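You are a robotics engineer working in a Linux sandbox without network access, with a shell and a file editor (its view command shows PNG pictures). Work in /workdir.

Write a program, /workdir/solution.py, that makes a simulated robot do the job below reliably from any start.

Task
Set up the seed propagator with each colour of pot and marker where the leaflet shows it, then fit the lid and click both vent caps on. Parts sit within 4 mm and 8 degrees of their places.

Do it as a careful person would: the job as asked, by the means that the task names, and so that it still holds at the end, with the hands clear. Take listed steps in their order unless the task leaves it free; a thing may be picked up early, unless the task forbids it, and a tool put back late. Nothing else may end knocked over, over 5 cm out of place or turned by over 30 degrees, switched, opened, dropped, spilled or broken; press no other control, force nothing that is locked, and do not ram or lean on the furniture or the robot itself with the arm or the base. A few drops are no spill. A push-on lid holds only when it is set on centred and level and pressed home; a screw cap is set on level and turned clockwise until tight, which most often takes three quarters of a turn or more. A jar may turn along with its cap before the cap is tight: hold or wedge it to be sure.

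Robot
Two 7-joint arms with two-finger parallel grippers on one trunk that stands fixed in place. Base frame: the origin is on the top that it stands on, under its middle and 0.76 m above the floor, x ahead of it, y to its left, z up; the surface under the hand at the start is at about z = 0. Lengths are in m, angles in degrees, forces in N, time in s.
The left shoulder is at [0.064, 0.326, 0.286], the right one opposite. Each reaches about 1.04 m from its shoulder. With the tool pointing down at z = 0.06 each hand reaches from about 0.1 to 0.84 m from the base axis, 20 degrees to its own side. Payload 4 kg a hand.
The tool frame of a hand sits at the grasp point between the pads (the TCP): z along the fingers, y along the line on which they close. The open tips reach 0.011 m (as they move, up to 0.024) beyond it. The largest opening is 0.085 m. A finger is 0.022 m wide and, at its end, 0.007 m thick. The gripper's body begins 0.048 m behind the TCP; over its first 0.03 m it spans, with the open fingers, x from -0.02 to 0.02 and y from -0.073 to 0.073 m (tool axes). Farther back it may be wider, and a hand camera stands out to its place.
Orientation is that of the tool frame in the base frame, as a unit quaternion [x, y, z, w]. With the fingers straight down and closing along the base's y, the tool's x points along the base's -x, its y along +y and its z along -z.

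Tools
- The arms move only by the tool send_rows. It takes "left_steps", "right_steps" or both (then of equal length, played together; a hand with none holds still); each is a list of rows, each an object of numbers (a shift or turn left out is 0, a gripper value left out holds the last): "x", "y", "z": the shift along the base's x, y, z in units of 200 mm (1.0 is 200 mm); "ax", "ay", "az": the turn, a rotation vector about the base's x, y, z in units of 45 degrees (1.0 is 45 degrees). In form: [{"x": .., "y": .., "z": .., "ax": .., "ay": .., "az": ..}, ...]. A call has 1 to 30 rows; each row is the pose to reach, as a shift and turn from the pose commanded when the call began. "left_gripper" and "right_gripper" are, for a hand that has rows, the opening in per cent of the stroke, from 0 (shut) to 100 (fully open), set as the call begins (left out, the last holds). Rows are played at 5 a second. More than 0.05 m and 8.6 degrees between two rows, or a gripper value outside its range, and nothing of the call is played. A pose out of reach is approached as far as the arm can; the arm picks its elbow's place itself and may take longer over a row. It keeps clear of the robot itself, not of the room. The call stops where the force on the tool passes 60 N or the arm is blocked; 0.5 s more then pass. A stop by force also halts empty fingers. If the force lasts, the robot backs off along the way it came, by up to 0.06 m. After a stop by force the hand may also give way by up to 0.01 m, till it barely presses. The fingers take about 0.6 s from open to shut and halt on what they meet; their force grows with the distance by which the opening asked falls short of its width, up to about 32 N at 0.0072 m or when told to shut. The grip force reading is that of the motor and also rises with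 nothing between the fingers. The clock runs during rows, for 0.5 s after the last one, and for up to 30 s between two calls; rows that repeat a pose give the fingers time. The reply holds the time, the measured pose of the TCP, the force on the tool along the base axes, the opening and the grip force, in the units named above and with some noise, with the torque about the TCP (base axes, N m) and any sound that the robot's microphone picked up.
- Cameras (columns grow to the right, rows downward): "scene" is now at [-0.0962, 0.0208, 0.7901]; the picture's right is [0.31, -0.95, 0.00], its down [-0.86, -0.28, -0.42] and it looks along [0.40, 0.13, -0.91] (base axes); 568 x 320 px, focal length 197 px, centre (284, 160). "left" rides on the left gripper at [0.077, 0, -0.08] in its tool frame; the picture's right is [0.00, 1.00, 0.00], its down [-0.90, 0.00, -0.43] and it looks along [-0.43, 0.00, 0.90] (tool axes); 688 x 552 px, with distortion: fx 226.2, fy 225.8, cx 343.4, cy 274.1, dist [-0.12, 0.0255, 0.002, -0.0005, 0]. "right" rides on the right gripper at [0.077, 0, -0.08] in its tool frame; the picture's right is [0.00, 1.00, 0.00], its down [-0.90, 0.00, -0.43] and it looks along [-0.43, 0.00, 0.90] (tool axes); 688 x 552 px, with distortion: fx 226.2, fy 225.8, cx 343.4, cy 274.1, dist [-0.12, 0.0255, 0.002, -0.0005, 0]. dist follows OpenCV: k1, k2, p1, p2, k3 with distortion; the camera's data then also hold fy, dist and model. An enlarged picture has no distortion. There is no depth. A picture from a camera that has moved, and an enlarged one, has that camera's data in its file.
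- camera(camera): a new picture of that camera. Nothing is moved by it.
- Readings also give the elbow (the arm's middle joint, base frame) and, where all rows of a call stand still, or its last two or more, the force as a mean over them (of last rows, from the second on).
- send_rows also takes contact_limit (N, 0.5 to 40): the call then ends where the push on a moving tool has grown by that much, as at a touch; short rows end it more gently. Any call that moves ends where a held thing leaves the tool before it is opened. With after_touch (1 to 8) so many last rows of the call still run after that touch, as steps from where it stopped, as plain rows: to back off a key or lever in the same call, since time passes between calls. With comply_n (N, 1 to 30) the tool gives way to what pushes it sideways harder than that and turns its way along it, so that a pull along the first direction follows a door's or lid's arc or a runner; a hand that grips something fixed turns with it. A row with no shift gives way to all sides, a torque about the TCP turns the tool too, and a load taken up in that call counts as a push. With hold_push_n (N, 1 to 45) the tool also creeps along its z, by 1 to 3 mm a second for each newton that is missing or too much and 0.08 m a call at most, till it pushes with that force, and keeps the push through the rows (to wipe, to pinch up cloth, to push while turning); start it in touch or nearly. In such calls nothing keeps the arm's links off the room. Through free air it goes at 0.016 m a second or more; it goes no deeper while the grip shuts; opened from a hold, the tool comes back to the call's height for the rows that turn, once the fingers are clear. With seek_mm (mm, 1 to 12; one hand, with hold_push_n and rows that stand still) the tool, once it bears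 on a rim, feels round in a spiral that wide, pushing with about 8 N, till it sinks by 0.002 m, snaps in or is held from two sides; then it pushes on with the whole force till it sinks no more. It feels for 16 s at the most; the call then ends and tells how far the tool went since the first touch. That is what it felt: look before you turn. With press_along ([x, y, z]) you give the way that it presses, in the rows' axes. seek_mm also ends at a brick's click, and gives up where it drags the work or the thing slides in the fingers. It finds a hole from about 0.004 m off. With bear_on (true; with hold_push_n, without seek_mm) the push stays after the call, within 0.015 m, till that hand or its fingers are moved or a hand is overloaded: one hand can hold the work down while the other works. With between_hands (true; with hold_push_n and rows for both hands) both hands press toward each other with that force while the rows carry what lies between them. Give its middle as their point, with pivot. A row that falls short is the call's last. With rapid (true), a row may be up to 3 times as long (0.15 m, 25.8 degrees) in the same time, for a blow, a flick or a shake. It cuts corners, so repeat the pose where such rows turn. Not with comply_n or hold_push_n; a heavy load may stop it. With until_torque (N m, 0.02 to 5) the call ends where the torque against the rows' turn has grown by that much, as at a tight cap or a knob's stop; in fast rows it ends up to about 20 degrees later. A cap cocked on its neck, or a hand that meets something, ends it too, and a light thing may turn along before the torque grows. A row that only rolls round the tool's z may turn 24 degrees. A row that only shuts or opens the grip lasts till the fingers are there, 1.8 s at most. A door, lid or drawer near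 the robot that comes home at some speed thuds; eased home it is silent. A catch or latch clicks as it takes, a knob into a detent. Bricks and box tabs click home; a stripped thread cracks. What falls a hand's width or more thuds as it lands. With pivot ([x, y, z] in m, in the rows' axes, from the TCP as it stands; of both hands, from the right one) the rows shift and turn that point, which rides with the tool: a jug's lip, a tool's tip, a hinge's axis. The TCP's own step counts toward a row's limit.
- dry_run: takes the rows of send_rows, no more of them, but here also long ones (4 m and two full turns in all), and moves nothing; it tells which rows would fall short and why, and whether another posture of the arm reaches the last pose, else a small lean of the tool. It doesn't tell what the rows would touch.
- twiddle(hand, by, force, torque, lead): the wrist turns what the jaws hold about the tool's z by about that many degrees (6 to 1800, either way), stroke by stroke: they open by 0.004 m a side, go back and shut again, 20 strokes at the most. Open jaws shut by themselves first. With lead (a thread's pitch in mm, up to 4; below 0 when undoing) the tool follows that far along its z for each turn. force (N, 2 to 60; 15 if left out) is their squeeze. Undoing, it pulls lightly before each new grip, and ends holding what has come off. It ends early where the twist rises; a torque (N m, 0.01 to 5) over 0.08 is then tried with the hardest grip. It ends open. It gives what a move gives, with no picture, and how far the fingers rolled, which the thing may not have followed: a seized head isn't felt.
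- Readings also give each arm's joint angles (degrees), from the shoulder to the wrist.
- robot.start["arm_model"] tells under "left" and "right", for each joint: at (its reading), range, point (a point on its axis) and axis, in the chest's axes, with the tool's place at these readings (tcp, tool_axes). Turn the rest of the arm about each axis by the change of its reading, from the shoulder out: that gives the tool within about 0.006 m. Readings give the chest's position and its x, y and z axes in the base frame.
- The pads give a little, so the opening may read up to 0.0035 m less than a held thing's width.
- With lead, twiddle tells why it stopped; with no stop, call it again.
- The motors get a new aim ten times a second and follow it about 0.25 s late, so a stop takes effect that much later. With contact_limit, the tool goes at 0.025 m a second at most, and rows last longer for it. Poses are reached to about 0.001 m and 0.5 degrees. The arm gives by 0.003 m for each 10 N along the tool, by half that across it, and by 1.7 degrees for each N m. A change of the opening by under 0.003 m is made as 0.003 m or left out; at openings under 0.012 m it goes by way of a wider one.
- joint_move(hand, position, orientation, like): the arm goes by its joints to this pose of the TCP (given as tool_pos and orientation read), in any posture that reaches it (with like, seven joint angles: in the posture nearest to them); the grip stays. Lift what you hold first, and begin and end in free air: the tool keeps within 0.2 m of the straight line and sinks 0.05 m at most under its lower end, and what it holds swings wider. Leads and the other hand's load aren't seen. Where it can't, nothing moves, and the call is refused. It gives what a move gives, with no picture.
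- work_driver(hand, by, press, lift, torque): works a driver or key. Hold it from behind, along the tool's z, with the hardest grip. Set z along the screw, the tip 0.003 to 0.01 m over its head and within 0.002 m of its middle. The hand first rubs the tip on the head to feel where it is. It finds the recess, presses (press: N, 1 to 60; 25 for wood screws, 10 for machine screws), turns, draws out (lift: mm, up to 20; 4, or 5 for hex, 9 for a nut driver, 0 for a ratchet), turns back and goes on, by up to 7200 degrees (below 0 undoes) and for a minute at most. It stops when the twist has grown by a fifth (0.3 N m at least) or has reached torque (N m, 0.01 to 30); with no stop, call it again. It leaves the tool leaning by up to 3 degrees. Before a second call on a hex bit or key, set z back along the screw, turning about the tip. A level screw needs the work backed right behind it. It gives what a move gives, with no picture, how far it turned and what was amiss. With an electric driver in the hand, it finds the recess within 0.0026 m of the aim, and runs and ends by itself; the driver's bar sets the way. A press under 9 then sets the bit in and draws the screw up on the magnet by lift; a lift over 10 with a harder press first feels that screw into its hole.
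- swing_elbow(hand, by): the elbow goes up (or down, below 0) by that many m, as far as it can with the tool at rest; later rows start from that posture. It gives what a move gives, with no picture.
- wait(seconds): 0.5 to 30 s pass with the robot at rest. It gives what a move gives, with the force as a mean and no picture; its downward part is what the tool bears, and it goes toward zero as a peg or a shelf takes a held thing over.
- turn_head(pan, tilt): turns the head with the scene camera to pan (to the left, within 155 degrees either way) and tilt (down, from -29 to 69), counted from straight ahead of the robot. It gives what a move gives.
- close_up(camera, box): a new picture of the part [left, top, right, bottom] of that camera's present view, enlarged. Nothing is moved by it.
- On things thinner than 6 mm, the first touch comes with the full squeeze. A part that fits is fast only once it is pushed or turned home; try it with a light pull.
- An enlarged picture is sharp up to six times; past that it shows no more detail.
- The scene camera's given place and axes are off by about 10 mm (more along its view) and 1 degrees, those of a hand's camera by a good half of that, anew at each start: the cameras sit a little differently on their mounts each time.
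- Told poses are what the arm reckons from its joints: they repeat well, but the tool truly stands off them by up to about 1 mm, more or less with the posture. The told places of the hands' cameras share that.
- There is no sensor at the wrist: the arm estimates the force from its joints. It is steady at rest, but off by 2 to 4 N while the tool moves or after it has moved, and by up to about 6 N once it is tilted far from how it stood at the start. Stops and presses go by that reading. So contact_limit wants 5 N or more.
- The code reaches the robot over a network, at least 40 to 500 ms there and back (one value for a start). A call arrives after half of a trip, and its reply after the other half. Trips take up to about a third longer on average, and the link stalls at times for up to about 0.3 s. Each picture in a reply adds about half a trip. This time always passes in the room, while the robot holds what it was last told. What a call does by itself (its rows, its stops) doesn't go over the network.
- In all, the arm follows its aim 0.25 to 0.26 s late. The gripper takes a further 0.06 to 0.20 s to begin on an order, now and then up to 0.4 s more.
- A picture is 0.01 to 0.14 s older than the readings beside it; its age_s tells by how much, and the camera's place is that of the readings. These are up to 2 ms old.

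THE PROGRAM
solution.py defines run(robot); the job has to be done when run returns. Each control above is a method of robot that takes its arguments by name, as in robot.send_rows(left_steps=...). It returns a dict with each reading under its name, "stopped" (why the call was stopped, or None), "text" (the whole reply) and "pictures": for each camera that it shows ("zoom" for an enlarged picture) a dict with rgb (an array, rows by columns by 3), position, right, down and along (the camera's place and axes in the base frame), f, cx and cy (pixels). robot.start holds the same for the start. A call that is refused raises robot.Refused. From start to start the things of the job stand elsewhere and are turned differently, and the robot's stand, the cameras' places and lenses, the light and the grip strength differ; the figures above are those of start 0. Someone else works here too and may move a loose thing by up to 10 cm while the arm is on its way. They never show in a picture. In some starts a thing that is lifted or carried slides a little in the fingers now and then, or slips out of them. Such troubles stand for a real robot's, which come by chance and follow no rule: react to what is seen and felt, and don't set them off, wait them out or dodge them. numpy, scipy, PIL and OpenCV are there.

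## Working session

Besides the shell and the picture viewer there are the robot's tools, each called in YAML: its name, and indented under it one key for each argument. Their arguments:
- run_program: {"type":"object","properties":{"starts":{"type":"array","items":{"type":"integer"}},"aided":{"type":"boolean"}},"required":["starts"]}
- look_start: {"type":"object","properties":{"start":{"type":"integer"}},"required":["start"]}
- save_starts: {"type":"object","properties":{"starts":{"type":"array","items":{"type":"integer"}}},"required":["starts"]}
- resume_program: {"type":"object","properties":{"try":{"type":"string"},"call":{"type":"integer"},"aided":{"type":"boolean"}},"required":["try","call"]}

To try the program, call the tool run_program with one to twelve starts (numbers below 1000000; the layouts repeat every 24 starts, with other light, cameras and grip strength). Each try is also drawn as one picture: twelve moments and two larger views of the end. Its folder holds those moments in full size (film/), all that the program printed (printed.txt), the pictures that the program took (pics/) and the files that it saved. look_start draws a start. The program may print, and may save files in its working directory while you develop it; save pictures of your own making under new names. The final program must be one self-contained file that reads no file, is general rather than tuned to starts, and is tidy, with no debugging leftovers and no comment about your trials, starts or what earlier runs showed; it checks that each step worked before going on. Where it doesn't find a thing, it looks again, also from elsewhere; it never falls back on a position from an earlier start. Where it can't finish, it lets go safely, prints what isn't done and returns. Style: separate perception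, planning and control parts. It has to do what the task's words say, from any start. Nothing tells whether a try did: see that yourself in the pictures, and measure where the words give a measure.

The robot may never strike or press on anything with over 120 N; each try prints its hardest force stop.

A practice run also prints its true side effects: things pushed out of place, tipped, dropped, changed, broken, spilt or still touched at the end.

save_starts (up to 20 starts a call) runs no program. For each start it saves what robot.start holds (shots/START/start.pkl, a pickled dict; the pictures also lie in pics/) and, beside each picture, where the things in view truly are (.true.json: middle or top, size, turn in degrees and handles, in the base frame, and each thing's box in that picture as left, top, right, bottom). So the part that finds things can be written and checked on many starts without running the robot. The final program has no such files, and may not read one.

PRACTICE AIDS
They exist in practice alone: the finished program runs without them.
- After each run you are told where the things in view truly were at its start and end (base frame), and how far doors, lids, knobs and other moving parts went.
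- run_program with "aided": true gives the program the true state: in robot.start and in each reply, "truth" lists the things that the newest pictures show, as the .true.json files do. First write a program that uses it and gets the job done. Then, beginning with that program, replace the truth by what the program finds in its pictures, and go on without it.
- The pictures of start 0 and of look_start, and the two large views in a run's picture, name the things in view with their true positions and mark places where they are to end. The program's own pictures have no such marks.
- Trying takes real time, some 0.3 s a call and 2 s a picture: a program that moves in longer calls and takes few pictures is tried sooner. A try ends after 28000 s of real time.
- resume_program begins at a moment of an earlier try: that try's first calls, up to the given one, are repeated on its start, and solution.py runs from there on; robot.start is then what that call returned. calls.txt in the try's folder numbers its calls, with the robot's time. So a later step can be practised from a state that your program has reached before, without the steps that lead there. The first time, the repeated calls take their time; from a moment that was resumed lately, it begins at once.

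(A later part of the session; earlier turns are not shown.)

```bash
cd /workdir && cat src/g_planning.py
```

```text
# ======================================================================================
# Planning
# ======================================================================================

BACK_OFF = 0.075    # the height from which the hand looks at a thing and goes straight down
TRANSIT = 0.012     # room to spare on the way from place to place
PUT_GAP = 4.5 * MM  # between each pad and a thing that has been let go
DETOUR = 70         # the cost of passing a thing from hand to hand, in the units of all other costs
MEETING_SPOTS = [(0.38, 0, 0.25), (0.3, 0.12, 0.25), (0.3, -0.12, 0.25)]
CAMERA_AT = np.array([0.077, 0, -0.08])

Grasp = namedtuple("Grasp", "cost arm hold tool posture")


class Chain:
    """The joints of one arm. Angles are in radians, and every method takes a stack of postures or poses."""

    def __init__(self, model, chest):
        self.points, self.axes = move(chest, model["point"]), unit(model["axis"]) @ chest[:3, :3].T
        self.tool = chest @ pose(Rotation.from_matrix(np.transpose(model["tool_axes"])).as_matrix(), model["tcp"])
        self.at, (self.low, self.high) = np.radians(model["at"]), np.radians(model["range"]).T
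        self.upper, self.fore = np.linalg.norm(self.points[[3, 5]] - self.points[[1, 3]], axis=1)
        self.hand = np.linalg.norm(self.tool[:3, 3] - self.points[5])
        self.shoulder = np.r_[self.points[0, :2], self.points[1, 2]]

    def forward(self, joints):
        """The tool's pose, and a point on each joint's axis and that axis."""
        frames, points, axes = np.tile(np.eye(4), (len(joints), 1, 1)), [], []
        for point, axis, angles in zip(self.points, self.axes, (joints - self.at).T):
            points.append(frames[:, :3, :3] @ point + frames[:, :3, 3])
            axes.append(frames[:, :3, :3] @ axis)
            step = np.tile(np.eye(4), (len(joints), 1, 1))
            step[:, :3, :3] = Rotation.from_rotvec(angles[:, None] * axis).as_matrix()
            step[:, :3, 3] = point - step[:, :3, :3] @ point
            frames = frames @ step
        return frames @ self.tool, np.stack(points, axis=1), np.stack(axes, axis=1)

    def guess(self, frames):
        """Postures with the elbow up that nearly reach the poses."""
        reach = frames[:, :3, 3] - self.hand * frames[:, :3, 2] - self.shoulder
        span = np.clip(np.linalg.norm(reach, axis=1), 0.2, self.upper + self.fore - 0.01)
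        joints = np.zeros((len(frames), 7))
        joints[:, 0] = np.sign(self.axes[0, 2]) * np.arctan2(reach[:, 1], reach[:, 0])
        joints[:, 1] = angle_between(reach, Z) - np.arccos((self.upper ** 2 + span ** 2 - self.fore ** 2) / (2 * self.upper * span))
        joints[:, 3] = np.arccos((span ** 2 - self.upper ** 2 - self.fore ** 2) / (2 * self.upper * self.fore))
        tools, _, axes = self.forward(joints)
        basis = np.stack([np.cross(axes[:, 5], axes[:, 4]), axes[:, 5], axes[:, 4]], axis=2)
        rest = basis.transpose(0, 2, 1) @ frames[:, :3, :3] @ tools[:, :3, :3].transpose(0, 2, 1) @ basis
        roll = np.arctan2(rest[:, 1, 2], rest[:, 0, 2])
        flip = np.abs(roll) > 110 * DEG
        joints[:, 4] = roll + np.pi * flip
        joints[:, 5] = np.arccos(np.clip(rest[:, 2, 2], -1, 1)) * np.where(flip, -1, 1)
        joints[:, 6] = np.sign(dots(axes[:, 4], axes[:, 6])) * np.arctan2(rest[:, 2, 1], -rest[:, 2, 0]) + np.pi * flip
        return (joints + np.pi) % (2 * np.pi) - np.pi

    def solve(self, frames, seeds=None):
        """The postures next to the seeds that reach the poses with the upper arm's roll kept, and which do."""
        joints = self.guess(frames) if seeds is None else np.array(np.broadcast_to(seeds, (len(frames), 7)))
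        for _ in range(12):
            tools, points, axes = self.forward(joints)
            turns = Rotation.from_matrix(frames[:, :3, :3] @ tools[:, :3, :3].transpose(0, 2, 1)).as_rotvec()
            miss = np.c_[frames[:, :3, 3] - tools[:, :3, 3], 0.3 * turns]
            effect = np.concatenate([np.cross(axes, tools[:, None, :3, 3] - points), 0.3 * axes], axis=2)
            effect[:, 2] = 0
            step = (effect @ np.linalg.solve(effect.transpose(0, 2, 1) @ effect + 1e-5 * np.eye(6), miss[..., None]))[..., 0]
            joints += step / np.maximum(np.abs(step).max(axis=1, keepdims=True) / 0.4, 1)
        within = (joints > self.low + 2 * DEG) & (joints < self.high - 2 * DEG)
        return joints, (np.abs(miss).max(axis=1) < 1e-4) & within.all(axis=1)

    def strain(self, joints):
        """A cost for postures near a joint's limit or with the elbow or wrist nearly straight."""
        spare = np.minimum(joints - self.low, self.high - joints)
        spare = np.c_[spare, np.abs(joints[:, 5]) - 8 * DEG, joints[:, 3] - 15 * DEG]
        return 40 * (np.maximum(1 - spare / (14 * DEG), 0) ** 2).sum(axis=1)


@lru_cache(maxsize=64)
def hand_probes(*openings):
    """Points on the hand with the fingers at each of these openings, and the room that each point needs."""
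    groups = [(HOUSING + [CAMERA_CASE], 0.035, 0.01), (knuckles(max(openings)), 0.02, 0.004)]
    groups += [(pads(opening), 0.008, MM) for opening in openings]
    points = [np.concatenate([block.surface(spacing) for block in blocks]) for blocks, spacing, _ in groups]
    return np.concatenate(points), np.concatenate([np.full(len(part), group[2]) for part, group in zip(points, groups)])


def clearances(chain, joints, bodies, openings, load=None, ample=0.04):
    """The room to spare between an arm, with the points of its load, and each body; the last row is to itself."""
    tools, points, _ = chain.forward(joints)
    probes, needs = hand_probes(*np.round(openings, 3))
    if load is not None:
        probes, needs = np.r_[probes, load], np.r_[needs, np.full(len(load), 2 * MM)]
    middle = (probes.min(axis=0) + probes.max(axis=0)) / 2
    reach = np.max(np.linalg.norm(probes - middle, axis=1) + needs)
    probes, middles = move(tools, probes), move(tools, middle[None])[:, 0]
    corners = [points[:, 1], points[:, 3], points[:, 5], tools[:, :3, 3] - 0.2 * tools[:, :3, 2]]
    links = np.concatenate([np.linspace(a, b, 7, axis=1)[:, 1:] for a, b in zip(corners, corners[1:])], axis=1)
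    rooms = []
    for body in bodies:
        room = (body.distance(links, exact_within=0.11) - np.repeat([0.065, 0.06, 0.055], 6)).min(axis=1)
        near = body.distance(middles, exact_within=0) < reach + ample
        if near.any():
            room[near] = np.minimum(room[near], (body.distance(probes[near], exact_within=ample) - needs).min(axis=1))
        rooms.append(room)
    own = [distance_to_line(probes[:, ::3], points[:, None, 1], end) for end in (points[:, None, 3], chain.shoulder * (1, 1, 0))]
    return np.minimum(rooms + [(np.minimum(*own) - needs[::3]).min(axis=1) - 0.055], ample)


def crowding(room, ample=0.015):
    """The cost of having only so much room to spare."""
    return 60 * (1 - np.minimum(room / ample, 1)) ** 2


def receptions(shape, local, width):
    """The cost, by hold and by turn, of taking over a thing that sits so in the other hand."""
    wide, costs = width + 2 * PUT_GAP, np.full((len(shape.holds), len(shape.turns)), np.inf)
    giver = Body("hand", np.eye(4), pads(width) + pads(wide) + knuckles(wide) + HOUSING + [CAMERA_CASE])
    for index, hold in enumerate(shape.holds):
        if not hold.grazing:
            probes, needs = hand_probes(hold.width, hold.width + 2 * PUT_GAP)
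            room = (giver.distance(move(local @ np.array(shape.turns) @ hold.frame, probes), 0.02) - needs).min(axis=1)
            costs[index] = np.where(room > 3 * MM, crowding(room, 0.01), np.inf)
    return costs


@lru_cache
def pairings(shape):
    """The cost of passing a thing from each of its holds to each other one."""
    return np.array([receptions(shape, inverse(hold.frame), hold.width).min(axis=1) for hold in shape.holds])


def grow_trees(ends, draw, clear, stride=20 * DEG):
    """A path between two postures, found by growing a tree from each toward random postures; or None."""
    trees = [[[end]] for end in ends]

    def nearest(tree, posture):
        return tree[np.argmin(np.linalg.norm(np.array([branch[-1] for branch in tree]) - posture, axis=1))]

    for side in [0, 1] * 500:
        aim = draw()
        branch = nearest(trees[side], aim)
        tip = branch[-1] + stride * unit(aim - branch[-1])
        if clear(branch[-1], tip):
            trees[side].append(branch + [tip])
            other = nearest(trees[1 - side], tip)
            if clear(tip, other[-1]):
                return (branch + [tip] + other[::-1])[::1 - 2 * side]
    return None


def straightened(path, clear):
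    """The path without its start and without the postures that can be passed by."""
    kept = [0]
    while kept[-1] < len(path) - 1:
        ahead = range(len(path) - 1, kept[-1] + 1, -1)
        kept.append(next((index for index in ahead if clear(path[kept[-1]], path[index])), kept[-1] + 1))
    return [path[index] for index in kept[1:]]


def rise_to_carry(shape, frame):
    """How far to lift a thing so that it passes over the pots, and the lid over the markers too."""
    return max((0.115 if shape is LID else 0.09) - move(frame, shape.corners)[:, 2].min(), 0.04)


class Planner:
    """Chooses holds, places, camera views and the ways between them. It moves nothing."""

    def __init__(self, bench, arms):
        self.bench, self.arms = bench, arms
        self.chance, self.doubt = np.random.default_rng(0), 0
        self.shunned = {arm: [] for arm in arms}    # postures that the arm could not get to
        self.homes = {arm: arm.chain.solve((shift(0.36, arm.chain.shoulder[1], 0.3) @ turn(Z, np.pi) @ DOWN)[None])[0][0] for arm in arms}

    def home(self, arm, roll=None):
        """A posture with the hand high above the bench in front of its own shoulder."""
        return np.r_[self.homes[arm][:6], np.clip(arm.joints[6], -2, 2) if roll is None else roll]

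    def reluctance(self, arm, joints):
        """Costs for postures that are far from the present one, across the other arm's place or like a shunned one.

        A random part grows with the doubt, so that a step that failed is tried in another way.
        """
        across = -np.sign(arm.chain.shoulder[1]) * arm.chain.forward(joints)[0][:, 1, 3]
        costs = 0.04 * np.abs(joints - arm.joints).max(axis=1) / DEG + 150 * np.maximum(across - 0.2, 0)
        for posture in self.shunned[arm]:
            costs += 80 * (np.abs(joints - posture).max(axis=1) < 20 * DEG)
        return costs + self.chance.uniform(0, 12 * self.doubt, len(joints))

    @property
    def gap(self):
        """The gap between each pad and a thing before it is taken. It narrows with the doubt, to fit tight places."""
        return max(7 - 2 * self.doubt, 3) * MM

    def obstacles(self, arm, without=(), now=False):
        """What is in an arm's way, now or once the other arm has gone home, as it will unless it holds something else."""
        other = arm.other
        posture = other.joints if now or other.load not in (None, *without) else self.home(other)
        return self.bench.room() + self.bench.bodies([*without, arm.load]) + other.bodies(posture)

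    def airspace(self, arm, without=(), now=False):
        """The obstacles for a hand that is on its way or looks about."""
        low_air = Body("low air", np.eye(4), [Block((-1, -2, -1), (2, 2, self.bench.unsafe_below))])
        return self.obstacles(arm, without, now) + [low_air]

    def route(self, arm, goal):
        """Postures to go through, one after the other, that take the arm to the goal clear of everything."""
        ends, bodies = np.array([arm.joints, goal]), self.airspace(arm, now=True)
        load = None if arm.load is None else move(arm.load.local, arm.load.shape.surface)
        need = np.minimum(clearances(arm.chain, ends, bodies, [arm.opening], load).min(axis=1) - 3 * MM, TRANSIT)

        def clear(*path):
            samples = [np.linspace(a, b, int(np.abs(b - a).max() / (2.5 * DEG)) + 3) for a, b in zip(path, path[1:])]
            return np.all(clearances(arm.chain, np.concatenate(samples), bodies, [arm.opening], load).min(axis=1) >= need)

        if clear(*ends):
            return [goal]
        for rise in (0.03, 0.06, 0.1, 0.15):
            joints, reached = arm.chain.solve(raised(arm.chain.forward(ends)[0], rise), ends)
            for detour in (joints[:1], joints[1:], joints) if reached.all() else ():
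                if clear(ends[0], *detour, goal):
                    return [*detour, goal]
        corners = np.array([*ends, self.home(arm, goal[6])])
        spread = np.array([30, 20, 0, 25, 40, 30, 50]) * DEG
        limits = (np.maximum(corners.min(axis=0) - spread, arm.chain.low + 3 * DEG),
                  np.minimum(corners.max(axis=0) + spread, arm.chain.high - 3 * DEG))
        path = grow_trees(ends, lambda: self.chance.uniform(*limits), clear)
        if path is None:
            raise Trouble(f"no clear way for the {arm.side} arm")
        return straightened(path, clear)

    def rate(self, arm, frames, openings, bodies, rise):
        """The cost of working at each tool pose, coming from above and leaving upward by so much.

        Returns the costs, endless where it cannot be done, and the postures when backed off and when raised.
        """
        costs = np.where((frames[:, 2, 2] < -0.2) & (np.abs(frames[:, 2, 1]) < 0.55), 0.3 * (np.pi - tilt_of(frames)) / DEG, np.inf)
        tight, strain, postures = np.full(len(frames), 0.015), np.zeros(len(frames)), [arm.chain.guess(frames)]
        flat = np.array([body.name == "top" or body.name.startswith("board") for body in bodies] + [False])
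        for station in (frames, backed(frames, BACK_OFF / 3), backed(frames, BACK_OFF), raised(frames, rise)):
            live = np.flatnonzero(np.isfinite(costs))
            postures.append(postures[-1].copy())
            if len(live):
                postures[-1][live], reached = arm.chain.solve(station[live], postures[-2][live])
                steady = np.abs(postures[-1] - postures[1])[live].max(axis=1) < 45 * DEG
                costs[live[~(reached & steady)]] = np.inf
                live = live[reached & steady]
            if len(live):
                room = clearances(arm.chain, postures[-1][live], bodies, openings)
                costs[live[room.min(axis=0) <= 0]] = np.inf
                tight[live] = np.minimum(tight[live], room[~flat].min(axis=0))
                strain[live] = np.maximum(strain[live], arm.chain.strain(postures[-1][live]))
        costs += crowding(tight) + strain + self.reluctance(arm, postures[3])
        return costs, postures[3], postures[4]

    def _holds(self, arm, thing, frame, taking=True, extra=()):
        """The costs of every hold of a thing at this pose, by hold and by turn, with the tool's poses and postures."""
        shape, bodies = thing.shape, self.obstacles(arm, [thing]) + list(extra)
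        frame = self.bench.unsunk(shape, frame)
        tools = np.array([frame @ np.array(shape.turns) @ hold.frame for hold in shape.holds])
        widths, count = np.array([hold.width for hold in shape.holds]), len(shape.turns)
        costs, postures = np.zeros((len(widths), count)), np.zeros((len(widths), count, 7))
        for width in set(widths):
            openings = [width, width + 2 * (self.gap if taking else PUT_GAP)]
            rated = self.rate(arm, tools[widths == width].reshape(-1, 4, 4), openings, bodies, rise_to_carry(shape, frame))
            costs[widths == width], postures[widths == width] = rated[0].reshape(-1, count), rated[1].reshape(-1, count, 7)
        upright = taking and abs(frame[2, 1]) < 0.8
        return costs + [[np.inf if hold.grazing and upright else hold.cost] for hold in shape.holds], tools, postures

    def onward(self, thing, goal, extra, changes):
        """For each arm, the cost of putting a thing at a pose from each hold, with at most so many changes of hands."""
        costs = {arm: self._holds(arm, thing, goal, False, extra)[0].min(axis=1) for arm in self.arms}
        for _ in range(changes):
            costs = {arm: np.minimum(costs[arm], DETOUR + (pairings(thing.shape) + costs[arm.other]).min(axis=1))
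                     for arm in self.arms}
        return costs

    def grasp(self, thing, start, goal, extra=()):
        """The best way, if any, to take a thing at one pose such that it can be put at another."""
        options = []
        for arm, onward in self.onward(thing, goal, extra, changes=2).items():
            costs, tools, postures = self._holds(arm, thing, start, True, extra)
            costs += onward[:, None]
            best = np.unravel_index(np.argmin(costs), costs.shape)
            options.append(Grasp(costs[best], arm, thing.shape.holds[best[0]], tools[best], postures[best]))
        return min((option for option in options if np.isfinite(option.cost)), key=lambda option: option.cost, default=None)

    def dock(self, arm, tools, thing):
        """The cost of sliding along the tool to each pose in mid air, and the postures there and when backed off."""
        near, reached = arm.chain.solve(tools)
        far, fine = arm.chain.solve(tools @ shift(z=-BACK_OFF), near)
        live, costs = reached & fine & (np.abs(far - near).max(axis=1) < 30 * DEG), np.zeros(len(tools))
        bodies = [body for body in self.airspace(arm, [thing]) if not body.name.startswith(arm.other.side + " hand")]
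        for joints in (near, far):
            if live.any():
                room = clearances(arm.chain, joints[live], bodies, [WIDEST]).min(axis=0)
                costs[live] += np.where(room > TRANSIT, crowding(room, 0.04) + arm.chain.strain(joints[live]), np.inf) / 2
        return np.where(live, costs + self.reluctance(arm, near), np.inf), near, far

    def handover(self, giver, goal):
        """The posture in which a hand holds out its load, and how the other one takes it for the goal; or None.

        The taking tool's pose is given in the thing's frame.
        """
        thing, taker, options = giver.load, giver.other, []
        shape, ways = thing.shape, [spin @ turn(Y, lean * DEG) @ DOWN for spin in spins(8) for lean in (25, 55, 85)]
        tools = np.array([shift(*spot) @ way @ roll for spot in MEETING_SPOTS for way in ways for roll in spins(12)])
        offered, postures, _ = self.dock(giver, tools, thing)
        tools, postures, offered = (column[np.isfinite(offered)] for column in (tools, postures, offered))
        takings = receptions(shape, thing.local, giver.opening) + self.onward(thing, goal, (), changes=1)[taker][:, None]
        for flat in np.argsort(takings, axis=None)[:min(np.isfinite(takings).sum(), 12)]:
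            hold, spin = shape.holds[flat // len(shape.turns)], shape.turns[flat % len(shape.turns)]
            costs, near, far = self.dock(taker, tools @ thing.local @ spin @ hold.frame, thing)
            costs += takings.flat[flat] + offered
            options += [(Grasp(costs[index], taker, hold, spin @ hold.frame, far[index]), near[index], postures[index])
                        for index in np.flatnonzero(np.isfinite(costs))]
        for grasp, near, posture in sorted(options, key=lambda option: option[0].cost)[:50]:
            if clearances(taker.chain, np.array([near, grasp.posture]), giver.bodies(posture)[:-2], [WIDEST]).min() > 0.02:
                return posture, grasp
        return None

    def delivery(self, arm, seat):
        """The seat with the held thing turned as suits the arm best, and the posture above it; or None."""
        shape = arm.load.shape
        costs, _, postures = self.rate(arm, seat.frame @ np.array(shape.turns) @ inverse(arm.load.local),
                                       [arm.opening, arm.opening + 2 * PUT_GAP], self.obstacles(arm), rise_to_carry(shape, seat.frame))
        best = np.argmin(costs)
        return (Seat(seat.host, seat.local @ shape.turns[best], seat.entry), postures[best]) if np.isfinite(costs[best]) else None

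    def poke(self, arm, thing):
        """The tool's pose with the shut finger tips on a thing's top, and the posture above it."""
        tools = shift(*thing.middle[:2], thing.corners[:, 2].max() + tip_reach(0)) @ np.array(spins(12)) @ DOWN
        costs, postures, _ = self.rate(arm, tools, [0], self.obstacles(arm, [thing]), 0.04)
        if not np.isfinite(costs).any():
            raise Trouble(f"the {thing.name} cannot be reached from above")
        return tools[np.argmin(costs)], postures[np.argmin(costs)]

    def free_places(self, thing):
        """Points just above the bare top or a board, as poses, the roomiest and nearest first."""
        spots = np.array([(x, y, 0) for x in np.arange(0.1, 0.55, 0.02) for y in np.arange(-0.44, 0.6, 0.02)])
        radius = max(np.linalg.norm(move(stand, thing.shape.corners)[:, :2], axis=1).max() for stand in thing.shape.stands)
        room, beyond = np.full(len(spots), 0.1), self.bench.beyond_boards(spots)
        spots[beyond < 0, 2] = BOARD_TOP
        for body in self.bench.room()[:1] + self.bench.bodies([thing, *self.bench.boards]):
            room = np.minimum(room, body.distance(spots + 0.02 * Z) - radius)
        free = (np.abs(beyond) > radius + 5 * MM) & (spots[:, 1] < self.bench.ends[1] - 0.1) & (room > 0.015)
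        merit = np.where(free, room - 0.1 * np.linalg.norm(spots - thing.middle, axis=1), -np.inf)
        while np.isfinite(merit).any():
            spot = spots[np.argmax(merit)]
            merit[np.linalg.norm(spots - spot, axis=1) < 0.06] = -np.inf
            yield shift(*spot + 2 * MM * Z)

    def stopover(self, thing, goal, extra):
        """A free place to which a thing can be brought and from which it gets to its goal past the extra bodies; or None."""
        places = (Seat(None, spot @ thing.shape.stands[0]) for spot in itertools.islice(self.free_places(thing), 18))
        return next((place for place in places if self.grasp(thing, place.frame, goal, extra)
                     and (thing.carrier is not None or self.grasp(thing, thing.frame, place.frame))), None)

    def drop_off(self, arm):
        """The posture above a free place where the held thing can be put down, if need be turned as it is; or None."""
        shape = arm.load.shape
        spots = list(itertools.islice(self.free_places(arm.load), 9))
        stands = shape.stands + [shape.resting(spin @ pose(arm.load.frame[:3, :3])) for spin in spins(4)]
        plans = (self.delivery(arm, Seat(None, spot @ stand)) for stand in stands for spot in spots)
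        return next((plan[1] for plan in plans if plan), None)

    def lookouts(self, near=()):
        """Points to look at, each with a way to look: round the given points first, then all over the bench."""
        for point, way in itertools.product(near, compass(3)):
            yield point * (1, 1, 0), unit(0.5 * way - Z)
        for way, x, y in itertools.product(compass(4)[[0, 2, 1, 3]], (0.3, 0.14, 0.47), (0.33, 0, -0.33)):
            yield np.array([x, y, 0]), unit(0.45 * way - Z)

    def view(self, arms, points, distance, wishes, without=()):
        """An arm and a posture from which its camera sees the points, looking about along one of the wished ways."""
        target, options = np.mean(points, axis=0), []
        tools = np.array([spin @ turn(Y, -lean) @ DOWN for lean in leans(60) for spin in spins(18)])
        rays = tools[:, :3, :3] @ unit((-0.15, 0, 1))
        tools[:, :3, 3] = target - distance * rays - tools[:, :3, :3] @ CAMERA_AT
        off = angle_between(rays[:, None], np.atleast_2d(wishes)).min(axis=1) / DEG
        tools, rays, off = tools[off < 50], rays[off < 50], off[off < 50]
        for arm in arms:
            joints, possible = arm.chain.solve(tools)
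            if not possible.any():
                continue
            joints, count = joints[possible], possible.sum()
            room = clearances(arm.chain, joints, self.airspace(arm), [arm.opening]).min(axis=0)
            eyes = np.repeat(target - distance * rays[possible], len(points), axis=0)
            hidden = np.any([body.cuts(np.tile(points, (count, 1)), eyes, shrink=MM)
                             for body in self.obstacles(arm, without) + arm.bodies()[:1]], axis=0).reshape(count, -1)
            costs = (off[possible] + 100 * hidden.mean(axis=1) + arm.chain.strain(joints) + crowding(room, 0.04) / 2
                     + self.reluctance(arm, joints))
            options += [(cost, arm, posture) for cost, spare, posture in zip(costs, room, joints) if spare > TRANSIT]
        if not options:
            raise Trouble("there is no place to look from")
        return min(options, key=lambda option: option[0])[1:]
```

```bash
cd /workdir && cat src/i_job.py; cat dev/trace.py dev/x3.py
```

```text
# ======================================================================================
# The job
# ======================================================================================

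ATTEMPTS = 6            # at a step, before it is put off or given up
TOUCH = 8               # N, the push at which a hand on its way in has met something
SEATING = 10            # N, enough to seat a loose fit
GRIP_HOLDS = 22         # N, the hardest push under which a part stays put between the fingers
NEAR_PLACE = (6 * MM, 8 * DEG)  # as seen from the hand that has just let go
IN_PLACE = (3 * MM, 6 * DEG)    # as seen in the inspection


class Job:
    """The steps of the work. Each makes sure of its effect and raises Trouble if that is missing."""

    def __init__(self, robot):
        self.machine, self.bench = Machine(robot), Bench()
        self.arms = self.machine.arms
        self.planner, self.eyes = Planner(self.bench, self.arms), Eyes(self.machine, self.bench)
        self.seats = {}

    # ----- Getting about

    def park(self, arm):
        home = self.planner.home(arm)
        if np.abs(home - arm.joints).max() > 2 * DEG:
            arm.follow(self.planner.route(arm, home))

    def go(self, arm, posture):
        if arm.other.load is None:
            self.park(arm.other)
        load = arm.load
        try:
            arm.follow(self.planner.route(arm, posture))
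        except Trouble:
            if arm.load is load:
                self.planner.shunned[arm].append(posture)
            raise

    def look_at(self, points, distance, wishes, without=(), arms=None):
        """Brings an empty hand's camera to where it sees the points, and returns its arm."""
        arms = arms or [arm for arm in self.arms if arm.load is None]
        arm, posture = self.planner.view(arms, points, distance, wishes, without)
        self.go(arm, posture)
        return arm

    def insist(self, step, *arguments):
        """Repeats a step, each time from how things then stand, until it reports that it is done."""
        self.planner.doubt = 0
        for _ in range(ATTEMPTS):
            try:
                if step(*arguments):
                    return
            except Trouble as trouble:
                print(f"Trying again: {trouble}.")
                self.planner.doubt += 1
        raise Trouble("a step failed again and again")

    # ----- Finding things

    def scan(self, point, way, things):
        """Looks for those of the things that are lost from one lookout, and returns the picture taken there."""
        arm = self.look_at([point], 0.36, way, things)
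        picture = self.eyes.wide(arm)
        lost = [thing for thing in self.bench.things if thing in things and thing.lost]
        found = [self.eyes.spot(thing, arm, picture) for thing in lost]
        for index, thing in enumerate(lost):
            if thing.lost and any(found[index:]):
                self.eyes.spot(thing, arm, picture)
        return picture

    def hunt(self, things, skip=0):
        """Looks from one lookout after another, but for the first few, until none of the things is lost."""
        lost = [thing for thing in things if thing.lost]
        for arm in self.arms:
            if lost and arm.load is not None:
                self.park(arm)
        lookouts = self.planner.lookouts([thing.middle for thing in lost if thing.frame is not None])
        for point, way in itertools.islice(lookouts, skip, None):
            if any(thing.lost for thing in lost):
                with contextlib.suppress(Trouble):
                    self.scan(point, way, lost)
        if any(thing.lost for thing in lost):
            raise Trouble("not found: " + ", ".join(thing.name for thing in lost if thing.lost))

    def calibrate(self, arm):
        base, pictures = self.bench.base, []
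        self.hunt([base])
        for way in compass(4):
            self.look_at(base.corners[:8], 0.3, unit(0.6 * way - Z), [base], [arm])
            pictures.append(self.eyes.close(arm, base.corners, margin=0.035))
        base.lost = not self.eyes.calibrate(arm, pictures)
        return not base.lost

    def survey(self):
        """Finds the bench's ends and all that stands on it."""
        bench = self.bench
        pictures = [self.scan(point, way, bench.things) for point, way in itertools.islice(self.planner.lookouts(), 3)]
        left = bench_end(pictures[0], bench.bodies())
        bench.ends = (left - BENCH_LENGTH, left)
        self.hunt([bench.leaflet, *bench.parts], skip=3)
        bench.holders = [Body("holder", marker.frame, [HOLDER]) for marker in bench.markers.values()]
        bench.unsafe_below = 0.075
        return True

    def read_leaflet(self):
        leaflet = self.bench.leaflet
        self.hunt([leaflet])
        for aside in (0, 0.5, -0.5):
            way = unit(leaflet.frame[:3, :3] @ (aside, 1, 0))
            pots, markers = self.eyes.read_leaflet(self.look_at(move(leaflet.frame, PANELS), 0.3, way, [leaflet]))
            if pots and markers:
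                self.seats = self.bench.seats(pots, markers)
                return True
        leaflet.lost = True
        raise Trouble("the leaflet cannot be read")

    # ----- Moving one part

    def take(self, thing, seat):
        """Picks a thing up such that it can be put on the seat."""
        planned = thing.frame
        grasp = self.planner.grasp(thing, planned, seat.frame)
        if grasp is None:
            thing.lost = True
            raise Trouble(f"there is no way to get hold of the {thing.name} for its place")
        arm, opening = grasp.arm, grasp.hold.width + 2 * self.planner.gap
        self.go(arm, grasp.posture)
        arm.grip(opening)
        if not (self.eyes.check(thing, arm) and within(thing.shape, thing.frame, planned, 5 * MM, 6 * DEG)):
            raise Trouble(f"the {thing.name} is not where it was")
        tool, planned = motion(thing.shape, planned, thing.frame) @ grasp.tool, thing.frame
        arm.slide(backed(tool, BACK_OFF))
        try:
            if arm.slide(tool, contact_limit=TOUCH):
                thing.lost = True
                raise Trouble(f"the fingers met something on the way to the {thing.name}")
            if not (self.eyes.check(thing, arm, 4 * MM) and within(thing.shape, thing.frame, planned, 4 * MM, 6 * DEG)):
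                raise Trouble(f"the {thing.name} has moved")
            if grasp.hold.grazing:
                arm.slide(raised(tool, -10 * MM), step=2.5 * MM, contact_limit=TOUCH)
                arm.slide(raised(arm.frame, (tip_reach(opening) - tip_reach(grasp.hold.width)) * tool[2, 2]))
            arm.seize(thing, grasp.hold)
        except Trouble:
            arm.grip(opening)
            arm.slide(backed(arm.frame, BACK_OFF))
            raise
        arm.slide(raised(arm.frame, rise_to_carry(thing.shape, thing.frame)))

    def hand_over(self, giver, seat):
        """Passes the held thing to the other hand, which takes it such that it can be put on the seat."""
        thing = giver.load
        self.gauge(giver, None)
        plan = self.planner.handover(giver, seat.frame)
        if plan is None:
            raise Trouble(f"the {thing.name} cannot be put in its place as it is held")
        posture, grasp = plan
        taker, opening, planned = grasp.arm, grasp.hold.width + 2 * PUT_GAP, thing.local
        self.go(giver, posture)
        self.go(taker, grasp.posture)
        taker.grip(opening)
        away = taker.frame
        try:
            for distances in ([BACK_OFF, 0.03], [0], [0]):
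                thing.local = self.eyes.held(giver, [self.eyes.close(taker, thing.corners)])
                if not within(thing.shape, thing.local, planned, 6 * MM, 8 * DEG):
                    raise Trouble(f"the {thing.name} has moved in the fingers")
                if any(taker.slide(thing.frame @ grasp.tool @ shift(z=-far), contact_limit=TOUCH) for far in distances):
                    raise Trouble(f"the fingers met something on the way to the {thing.name}")
            taker.seize(thing, grasp.hold)
        except Trouble:
            taker.grip(opening)
            taker.slide(away)
            raise
        giver.release()
        giver.slide(giver.frame @ shift(z=-BACK_OFF))

    def gauge(self, arm, host):
        """Measures the held thing and its host. The lid hides the base from its own hand, so the other one looks."""
        thing = arm.load
        thing.local = self.eyes.held(arm, [self.eyes.close(arm, thing.corners)])
        if host is None:
            return
        if thing.shape is LID:
            observer = self.look_at(move(host.frame, host.shape.surface), 0.36, unit(compass(8)[1::2] - 0.6 * Z), [host])
            self.eyes.locate(host, [self.eyes.anchored(observer, thing, host)])
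            self.park(observer)
        else:
            self.eyes.check(host, arm)
        if host.lost:
            raise Trouble(f"the {host.name} is not where it was")

    def line_up(self, arm, seat):
        """Brings the held thing to just above its seat, and returns that seat as the thing is turned for it."""
        thing = arm.load
        for _ in range(4):
            plan = self.planner.delivery(arm, seat)
            if plan is None:
                raise Trouble(f"the {thing.name} cannot be put there as it is held")
            turned, planned = plan[0], plan[0].frame @ inverse(thing.local)
            self.go(arm, plan[1])
            self.gauge(arm, seat.host)
            tool = turned.frame @ inverse(thing.local)
            change = to_twist(inverse(planned) @ tool)
            if np.linalg.norm(change[:3]) > 6 * MM or np.linalg.norm(change[3:]) > 5 * DEG:
                continue
            arm.slide(raised(tool, arm.frame[2, 3] - tool[2, 3]))
            stopped = arm.slide(raised(tool, seat.entry + 5 * MM), contact_limit=TOUCH)
            again = self.eyes.held(arm, [self.eyes.close(arm, thing.corners)])
            if not stopped and within(thing.shape, again, thing.local, 1.5 * MM, 1.5 * DEG):
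                arm.slide(raised(tool, seat.entry + 4 * MM))
                return turned
            thing.local = again
            arm.slide(raised(arm.frame, rise_to_carry(thing.shape, thing.frame)))
        raise Trouble(f"the {thing.name} does not stay lined up with its place")

    def lower(self, arm, seat):
        """Sets the held thing down into its seat, feeling for the way in if it does not sink by itself."""
        thing = arm.load
        if thing.shape is not CAP:
            arm.slide(raised(seat.frame, -3 * MM) @ inverse(thing.local), step=3 * MM, contact_limit=TOUCH)
        arm.push(SEATING, rows=12 if thing.shape is CAP else 8)
        if thing.frame[2, 3] - seat.frame[2, 3] > 0.75 * seat.entry > 0:
            arm.push(SEATING, seek_mm=4)
        if thing.shape in (CAP, LID) and seat.host is not None and thing.frame[2, 3] - seat.frame[2, 3] < 0.75 * seat.entry:
            arm.push(GRIP_HOLDS)
        if thing.frame[2, 3] - seat.frame[2, 3] > max(0.4 * seat.entry, 4 * MM) and thing.shape is not CAP:
            arm.slide(raised(arm.frame, rise_to_carry(thing.shape, thing.frame)))
            raise Trouble(f"the {thing.name} does not go down into its place")

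    def press_home(self, arm, cap, clicked):
        """Presses on a cap that sits on its neck with the shut fingers, harder each time, until it clicks."""
        arm.grip(0)
        tool, posture = self.planner.poke(arm, cap)
        self.go(arm, posture)
        arm.slide(raised(tool, -2 * MM), contact_limit=TOUCH)
        for force in (28, 36, 45):
            if not clicked():
                arm.push(force, rows=12)
        arm.slide(backed(arm.frame, BACK_OFF))

    def put(self, arm, seat):
        """Puts the held thing on a seat, lets go and looks whether it sits there."""
        thing = arm.load
        seat = self.line_up(arm, seat)
        self.machine.heard.clear()
        self.lower(arm, seat)
        arm.release()
        arm.slide(backed(arm.frame, BACK_OFF))
        thing.frame = raised(seat.frame, (thing.frame[2, 3] - seat.frame[2, 3]) * (thing.shape is CAP or seat.host is None))
        if not self.eyes.check(thing, arm, 5 * MM):
            raise Trouble(f"the {thing.name} is not where it was put")
        if seat.host is None:
            return

        def clicked():
            return any("snap" in sound or "click" in sound for sound in self.machine.heard)

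        if thing.shape is CAP and not clicked() and within(CAP, thing.frame, seat.frame, 9 * MM, 10 * DEG):
            self.press_home(arm, thing, clicked)
            thing.frame = seat.frame
            self.eyes.check(thing, arm, 5 * MM)
        if thing.lost or not within(thing.shape, thing.frame, seat.frame, *NEAR_PLACE) or (thing.shape is CAP and not clicked()):
            raise Trouble(f"the {thing.name} does not sit right")
        thing.ride_on(seat.host)

    def bring(self, thing, seat):
        if thing.carrier not in self.arms:
            self.take(thing, seat)
        for _ in range(2):
            if self.planner.delivery(thing.carrier, seat) is None:
                self.hand_over(thing.carrier, seat)
        self.put(thing.carrier, seat)

    def install(self, thing):
        seat = self.seats[thing]
        self.hunt([seat.host, thing])
        if thing.carrier is not seat.host:
            self.bring(thing, seat)
        return True

    def keep_in_reach(self, cap):
        """Moves a cap that the fitted lid would keep the hands from."""
        lid = self.bench.lid
        fitted = self.seats[lid].frame
        goal, later = fitted @ self.seats[cap].local, [lid.body(fitted)]
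        self.hunt([cap])
        if cap.carrier is None and self.planner.grasp(cap, cap.frame, goal, later):
            return True
        place = self.planner.stopover(cap, goal, later)
        if place is None:
            raise Trouble(f"there is no free place for the {cap.name}")
        self.bring(cap, place)
        return False

    # ----- The whole

    def inspect(self, things):
        """Looks at fitted parts from one side after another, and counts those not seen to sit right as loose again."""
        base, doubtful = self.bench.base, list(things)
        for way in unit(np.array([(1, 0.4, -1), (-1, -0.4, -1.4), (0.6, -0.8, -1.2), (-0.6, 0.8, -1.2)])):
            if doubtful:
                points = np.concatenate([thing.corners for thing in doubtful])
                arm = self.look_at(points[::8], 0.27, way, self.bench.things)
                if self.bench.lid in things or self.eyes.check(base, arm):
                    doubtful = [thing for thing in doubtful if not self.sits_right(thing, arm)]
        for thing in doubtful:
            print(f"The {thing.name} does not sit right.")
            thing.ride_on(None)
        return not doubtful

    def sits_right(self, thing, arm):
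        goal = self.seats[thing].frame
        thing.frame = goal
        return self.eyes.check(thing, arm, 5 * MM) and within(thing.shape, thing.frame, goal, *IN_PLACE)

    def complete(self, things):
        """Fits these parts in their order, putting off any that will not go, and has a look at the result."""
        for _ in range(3):
            for thing in things:
                try:
                    self.insist(self.install, thing)
                except Trouble:
                    print(f"Putting off the {thing.name}.")
                    for arm in self.arms:
                        self.insist(self.set_down, arm)
            if all(thing.carrier is not None for thing in things) and self.inspect(things):
                return
        raise Trouble("not all parts could be fitted")

    def work(self):
        bench = self.bench
        for arm in self.arms:
            self.insist(self.calibrate, arm)
        self.insist(self.survey)
        self.insist(self.read_leaflet)
        self.complete([thing for thing in self.seats if thing.shape in (POT, MARKER)])
        for cap in bench.caps:
            self.insist(self.keep_in_reach, cap)
        self.insist(self.install, bench.lid)
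        self.complete([bench.lid, *bench.caps])

    def set_down(self, arm):
        """Lowers what a hand still holds until it touches, at a free place if there is one, and lets go."""
        thing = arm.load
        if thing is not None:
            with contextlib.suppress(Trouble):
                posture = self.planner.drop_off(arm)
                if posture is not None:
                    self.go(arm, posture)
        if arm.load is not None:
            above = arm.frame
            arm.slide(raised(above, -2 * MM - thing.corners[:, 2].min()), contact_limit=TOUCH)
            arm.release()
            thing.lost = True
            arm.slide(above)
        return True

    def finish(self):
        """Empties the hands, takes them away and tells what is left to do."""
        for arm in self.arms:
            with contextlib.suppress(Trouble):
                self.insist(self.set_down, arm)
            with contextlib.suppress(Trouble):
                self.park(arm)
        left = [thing.name for thing in self.bench.parts if thing not in self.seats or thing.carrier is not self.seats[thing].host]
        print("Not done: " + ", ".join(left) + "." if left else "Done: pots, markers, lid and both vent caps are fitted.")


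def run(robot):
    job = Job(robot)
    try:
        job.work()
    except Trouble as trouble:
        print(f"Stopped: {trouble}.")
    job.finish()


# ---- dev tracing
import pickle as _pk, time as _t, copy as _copy
np.set_printoptions(precision=1, suppress=True, linewidth=200)
def yaw_of(T): return np.arctan2(T[1, 0], T[0, 0])
def tw(T): return to_twist(T) / np.repeat([MM, DEG], 3)
TRUTH = {}; _S = dict(clock=0, calls=0, t0=_t.time(), job=None, n=0)
MK = dict(kale='blue', pea='red', lettuce='yellow', leek='white')
_print = print
LIMIT = 1500
class _Late(Exception): pass
_run = run
def run(robot):
    try: _run(robot)
    except _Late: print('TIME LIMIT')
def say(*a):
    with open('log.txt', 'a') as f: _print(f"[{_S['calls']} {_S['clock']:.0f}s {_t.time() - _S['t0']:.0f}r]", *a, file=f)
def print(*a):
    say('**', *a)
    if not a[0].startswith('Trying'): _print(*a)
def _eat(reply):
    tr = reply.get('truth')
    if tr:
        tr = tr['things'] if isinstance(tr, dict) else tr
        caps = [t for t in tr if t['name'] == 'vent cap']
        for t in tr:
            n = t['name']
            n = n.split()[0] + ' pot' if n.endswith('seed pot') else MK[n.split()[0]] + ' marker' if 'marker' in n else {'propagator base': 'base', 'propagator lid': 'lid', 'seed pot board': 'board 1', 'lid board': 'board 2'}.get(n, n)
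            if n != 'vent cap':
                job = _S['job']
                if n in TRUTH and job and np.linalg.norm(np.subtract(t['centre'], TRUTH[n]['centre'])) > .004 and not any(a.load and a.load.name == n for a in job.arms):
                    say('  TRUTH moved', n, TRUTH[n]['centre'], '->', t['centre'], t.get('tilt'))
                TRUTH[n] = t
        if caps: TRUTH['caps'] = caps if len(caps) > 1 else caps + sorted(TRUTH.get('caps', []), key=lambda t: -np.linalg.norm(np.subtract(t['centre'], caps[0]['centre'])))[:1]
def truth_of(th, frame=None):
    mid = move(th.frame if frame is None else frame, th.shape.middle)
    c = TRUTH.get('caps', []) if th.shape is CAP else [TRUTH[k] for k in ('board 1', 'board 2') if k in TRUTH] if th.shape is BOARD else [TRUTH[th.name]] if th.name in TRUTH else []
    return min(c, key=lambda t: np.linalg.norm(mid - t['centre']), default=None)
def err(th, frame=None):
    frame = th.frame if frame is None else frame
    if frame is None: return ''
    t = truth_of(th, frame)
    mid = move(frame, th.shape.middle)
    if not t: return f"at {mid / MM} tilt {tilt_of(frame) / DEG:.1f} yaw {yaw_of(frame) / DEG:.1f}"
    return f"err {(mid - t['centre']) / MM} tilt {tilt_of(frame) / DEG:.1f}/{t.get('tilt')}" + ('' if th.shape.round else f" yaw {yaw_of(frame) / DEG:.1f}/{t.get('yaw')}")
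def _wrap(cls, name):
    def deco(f):
        orig = getattr(cls, name)
        setattr(cls, name, lambda self, *a, **k: f(orig, self, *a, **k))
    return deco
@_wrap(Job, '__init__')
def _(o, s, robot): o(s, robot); _S['job'] = s; _eat(robot.start)
@_wrap(Machine, '__init__')
def _(o, s, robot):
    class R:
        start, Refused = robot.start, robot.Refused
        def __getattr__(r, name):
            def f(**k):
                try: reply = getattr(robot, name)(**k)
                except robot.Refused:
                    _S['calls'] += 1; job = _S['job']
                    if name == 'joint_move':
                        a = [a for a in job.arms if a.side == k['hand']][0]; bs = job.planner.obstacles(a, now=True); r = clearances(a.chain, np.linspace(a.joints, np.radians(k['like']), 12), bs, [a.opening], ample=.1)
                        say('  REFUSED', a.side, np.degrees(a.joints), np.array(k['like']), np.array(k['position']) / MM, [(n, round(x[-1] / MM), round(x.min() / MM)) for n, x in zip([b.name for b in bs] + ['self'], r) if x.min() < .06 and ('arm' in n or 'hand' in n or n in ('self', 'mast'))])
                    raise
                _S['calls'] += 1; _S['clock'] = reply.get('clock', _S['clock']); _S['reply'] = reply; _eat(reply)
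                if _S['clock'] > LIMIT: raise _Late()
                if reply.get('stopped') and 'as much as was asked' not in reply['stopped']: say('  STOP', name, reply['stopped'][:160])
                if reply.get('heard'): say('  HEARD', reply['heard'])
                return reply
            return f
    o(s, R())
@_wrap(Eyes, 'picture')
def _(o, s, arm, data):
    p = o(s, arm, data); p.number = _S['calls']
    d = {k: v for k, v in data.items() if k != 'rgb'}; d['png'] = cv2.imencode('.png', np.ascontiguousarray(data['rgb'][:, :, :3]))[1]
    _pk.dump(dict(data=d, side=arm.side, mount=s.mounts[arm], arms={a.side: (a.frame, a.joints, a.opening, a.load and a.load.name) for a in s.machine.arms},
                  things={t.name: (t.frame, t.lost) for t in s.bench.things}, holders=[h.frame for h in s.bench.holders], ends=s.bench.ends, truth=dict(TRUTH)), open(f"p{_S['calls']:04d}.pkl", 'wb'))
    return p
_last = {}
@_wrap(Eyes, 'fit')
def _(o, s, thing, *a, **k):
    f = o(s, thing, *a, **k); _last['best'] = max(_last.get('best', 0), f.quality); _last['f'] = f; _last['n'] = _last.get('n', 0) + 1
    return f
@_wrap(Eyes, 'locate')
def _(o, s, thing, *a, **k):
    r = o(s, thing, *a, **k); say('  locate', thing.name, r, f"q{_last['f'].quality:.2f} t{_last['f'].tint:.2f} n{_last['f'].count}", err(thing, _last['f'].frame)); return r
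@_wrap(Eyes, 'spot')
def _(o, s, thing, *a):
    c = _S['calls']; r = o(s, thing, *a)
    if not thing.lost or c != _S['calls']: say('  spot', thing.name, 'MISS' if thing.lost else err(thing), 'zooms', _S['calls'] - c)
    return r
@_wrap(Eyes, 'held')
def _(o, s, arm, pics):
    _last.clear(); local = arm.load.local
    try: r = o(s, arm, pics)
    except Trouble: say('  held FAILED', _last.get('best'), err(arm.load)); raise
    say('  held', f"q{_last['best']:.2f} t{_last['f'].tint:.2f} n{_last['f'].count} fits {_last['n']}", 'change', tw(inverse(local) @ r), err(arm.load, arm.frame @ r)); return r
@_wrap(Eyes, 'calibrate')
def _(o, s, arm, pics): r = o(s, arm, pics); say('calibrate', arm.side, r, tw(s.mounts[arm]), err(s.bench.base)); return r
@_wrap(Eyes, 'read_leaflet')
def _(o, s, arm): r = o(s, arm); say('leaflet', r, 'ends', s.bench.ends); return r
@_wrap(Job, 'scan')
def _(o, s, point, way, things): say('scan', point / MM, way, [t.name for t in things if t.lost][:4]); return o(s, point, way, things)
@_wrap(Job, 'take')
def _(o, s, thing, seat): say('take', thing.name, 'to', seat.host and seat.host.name, seat.frame[:3, 3] / MM); return o(s, thing, seat)
@_wrap(Arm, 'seize')
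def _(o, s, thing, hold):
    try: return o(s, thing, hold)
    finally: say('  seize', s.side, f"lean {hold.lean / DEG:.0f} tool tilt {180 - tilt_of(s.frame) / DEG:.0f} open {s.opening / MM:.1f} N {_S['reply'][s.side + '_finger_force']}")
@_wrap(Job, 'lower')
def _(o, s, arm, seat): _S['seat'] = seat; say('  near', tw(inverse(seat.frame) @ arm.load.frame)); return o(s, arm, seat)
@_wrap(Arm, 'push')
def _(o, s, force, **k):
    o(s, force, **k); say('  push', force, k or '', tw(inverse(_S['seat'].frame) @ s.load.frame) if s.load else s.frame[:3, 3] / MM, _S['reply'][s.side + '_ft_force'])
@_wrap(Job, 'put')
def _(o, s, arm, seat):
    t = arm.load; o(s, arm, seat); m = misfit(t.shape, t.frame, seat.frame); say('PLACED', t.name, f"{m[0] / MM:.1f} mm {m[1] / DEG:.1f} deg")
@_wrap(Job, 'inspect')
def _(o, s, things):
    r = o(s, things); say('INSPECT', r, [(round(m[0] / MM, 1), round(m[1] / DEG, 1)) for m in (np.array(misfit(t.shape, t.frame, s.seats[t].frame)).tolist() for t in things)]); return r
@_wrap(Planner, 'handover')
def _(o, s, giver, goal):
    r = o(s, giver, goal); say('HANDOVER', giver.load.name, 'from', giver.side, r and f"to w{r[1].hold.width / MM:.0f} l{r[1].hold.lean / DEG:.0f} cost {r[1].cost:.0f}"); return r


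# ---- dev: fault injection, lets parts fall on their way to test the recovery
LIMIT = 2000
_D = dict(rng=None, left=None)
@_wrap(Job, 'line_up')
def _(o, s, arm, seat):
    if _D['rng'] is None:
        _D['rng'] = np.random.default_rng(int(abs(s.machine.robot.start['left_tool_pos'][0]) * 1e4 + s.machine.robot.start['pictures']['left']['rgb'].sum()))
        r, b = _D['rng'], s.bench
        _D['left'] = {t.name for t in [*r.choice(list(b.pots.values()), 2, False), *r.choice(list(b.markers.values()), 2, False), r.choice(b.caps)]} | ({'lid'} if r.random() < .5 else set())
    thing = arm.load
    if thing.name in _D['left'] and seat.host is not None:
        plan = s.planner.delivery(arm, seat)
        if plan:
            _D['left'].discard(thing.name)
            for other in s.arms:
                if other is not arm: s.park(other)
            route = [arm.joints] + s.planner.route(arm, plan[1]); u = _D['rng'].uniform(0, len(route) - 1); i = int(u)
            arm.follow(route[1:i + 1] + [route[i] + (u - i) * (route[i + 1] - route[i])])
            say('  DROP', thing.name, thing.middle / MM, f'{u:.2f}')
            w = arm.hold.width; arm.grip(w + 10 * MM); arm.grip(w - 12 * MM)
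    return o(s, arm, seat)
```

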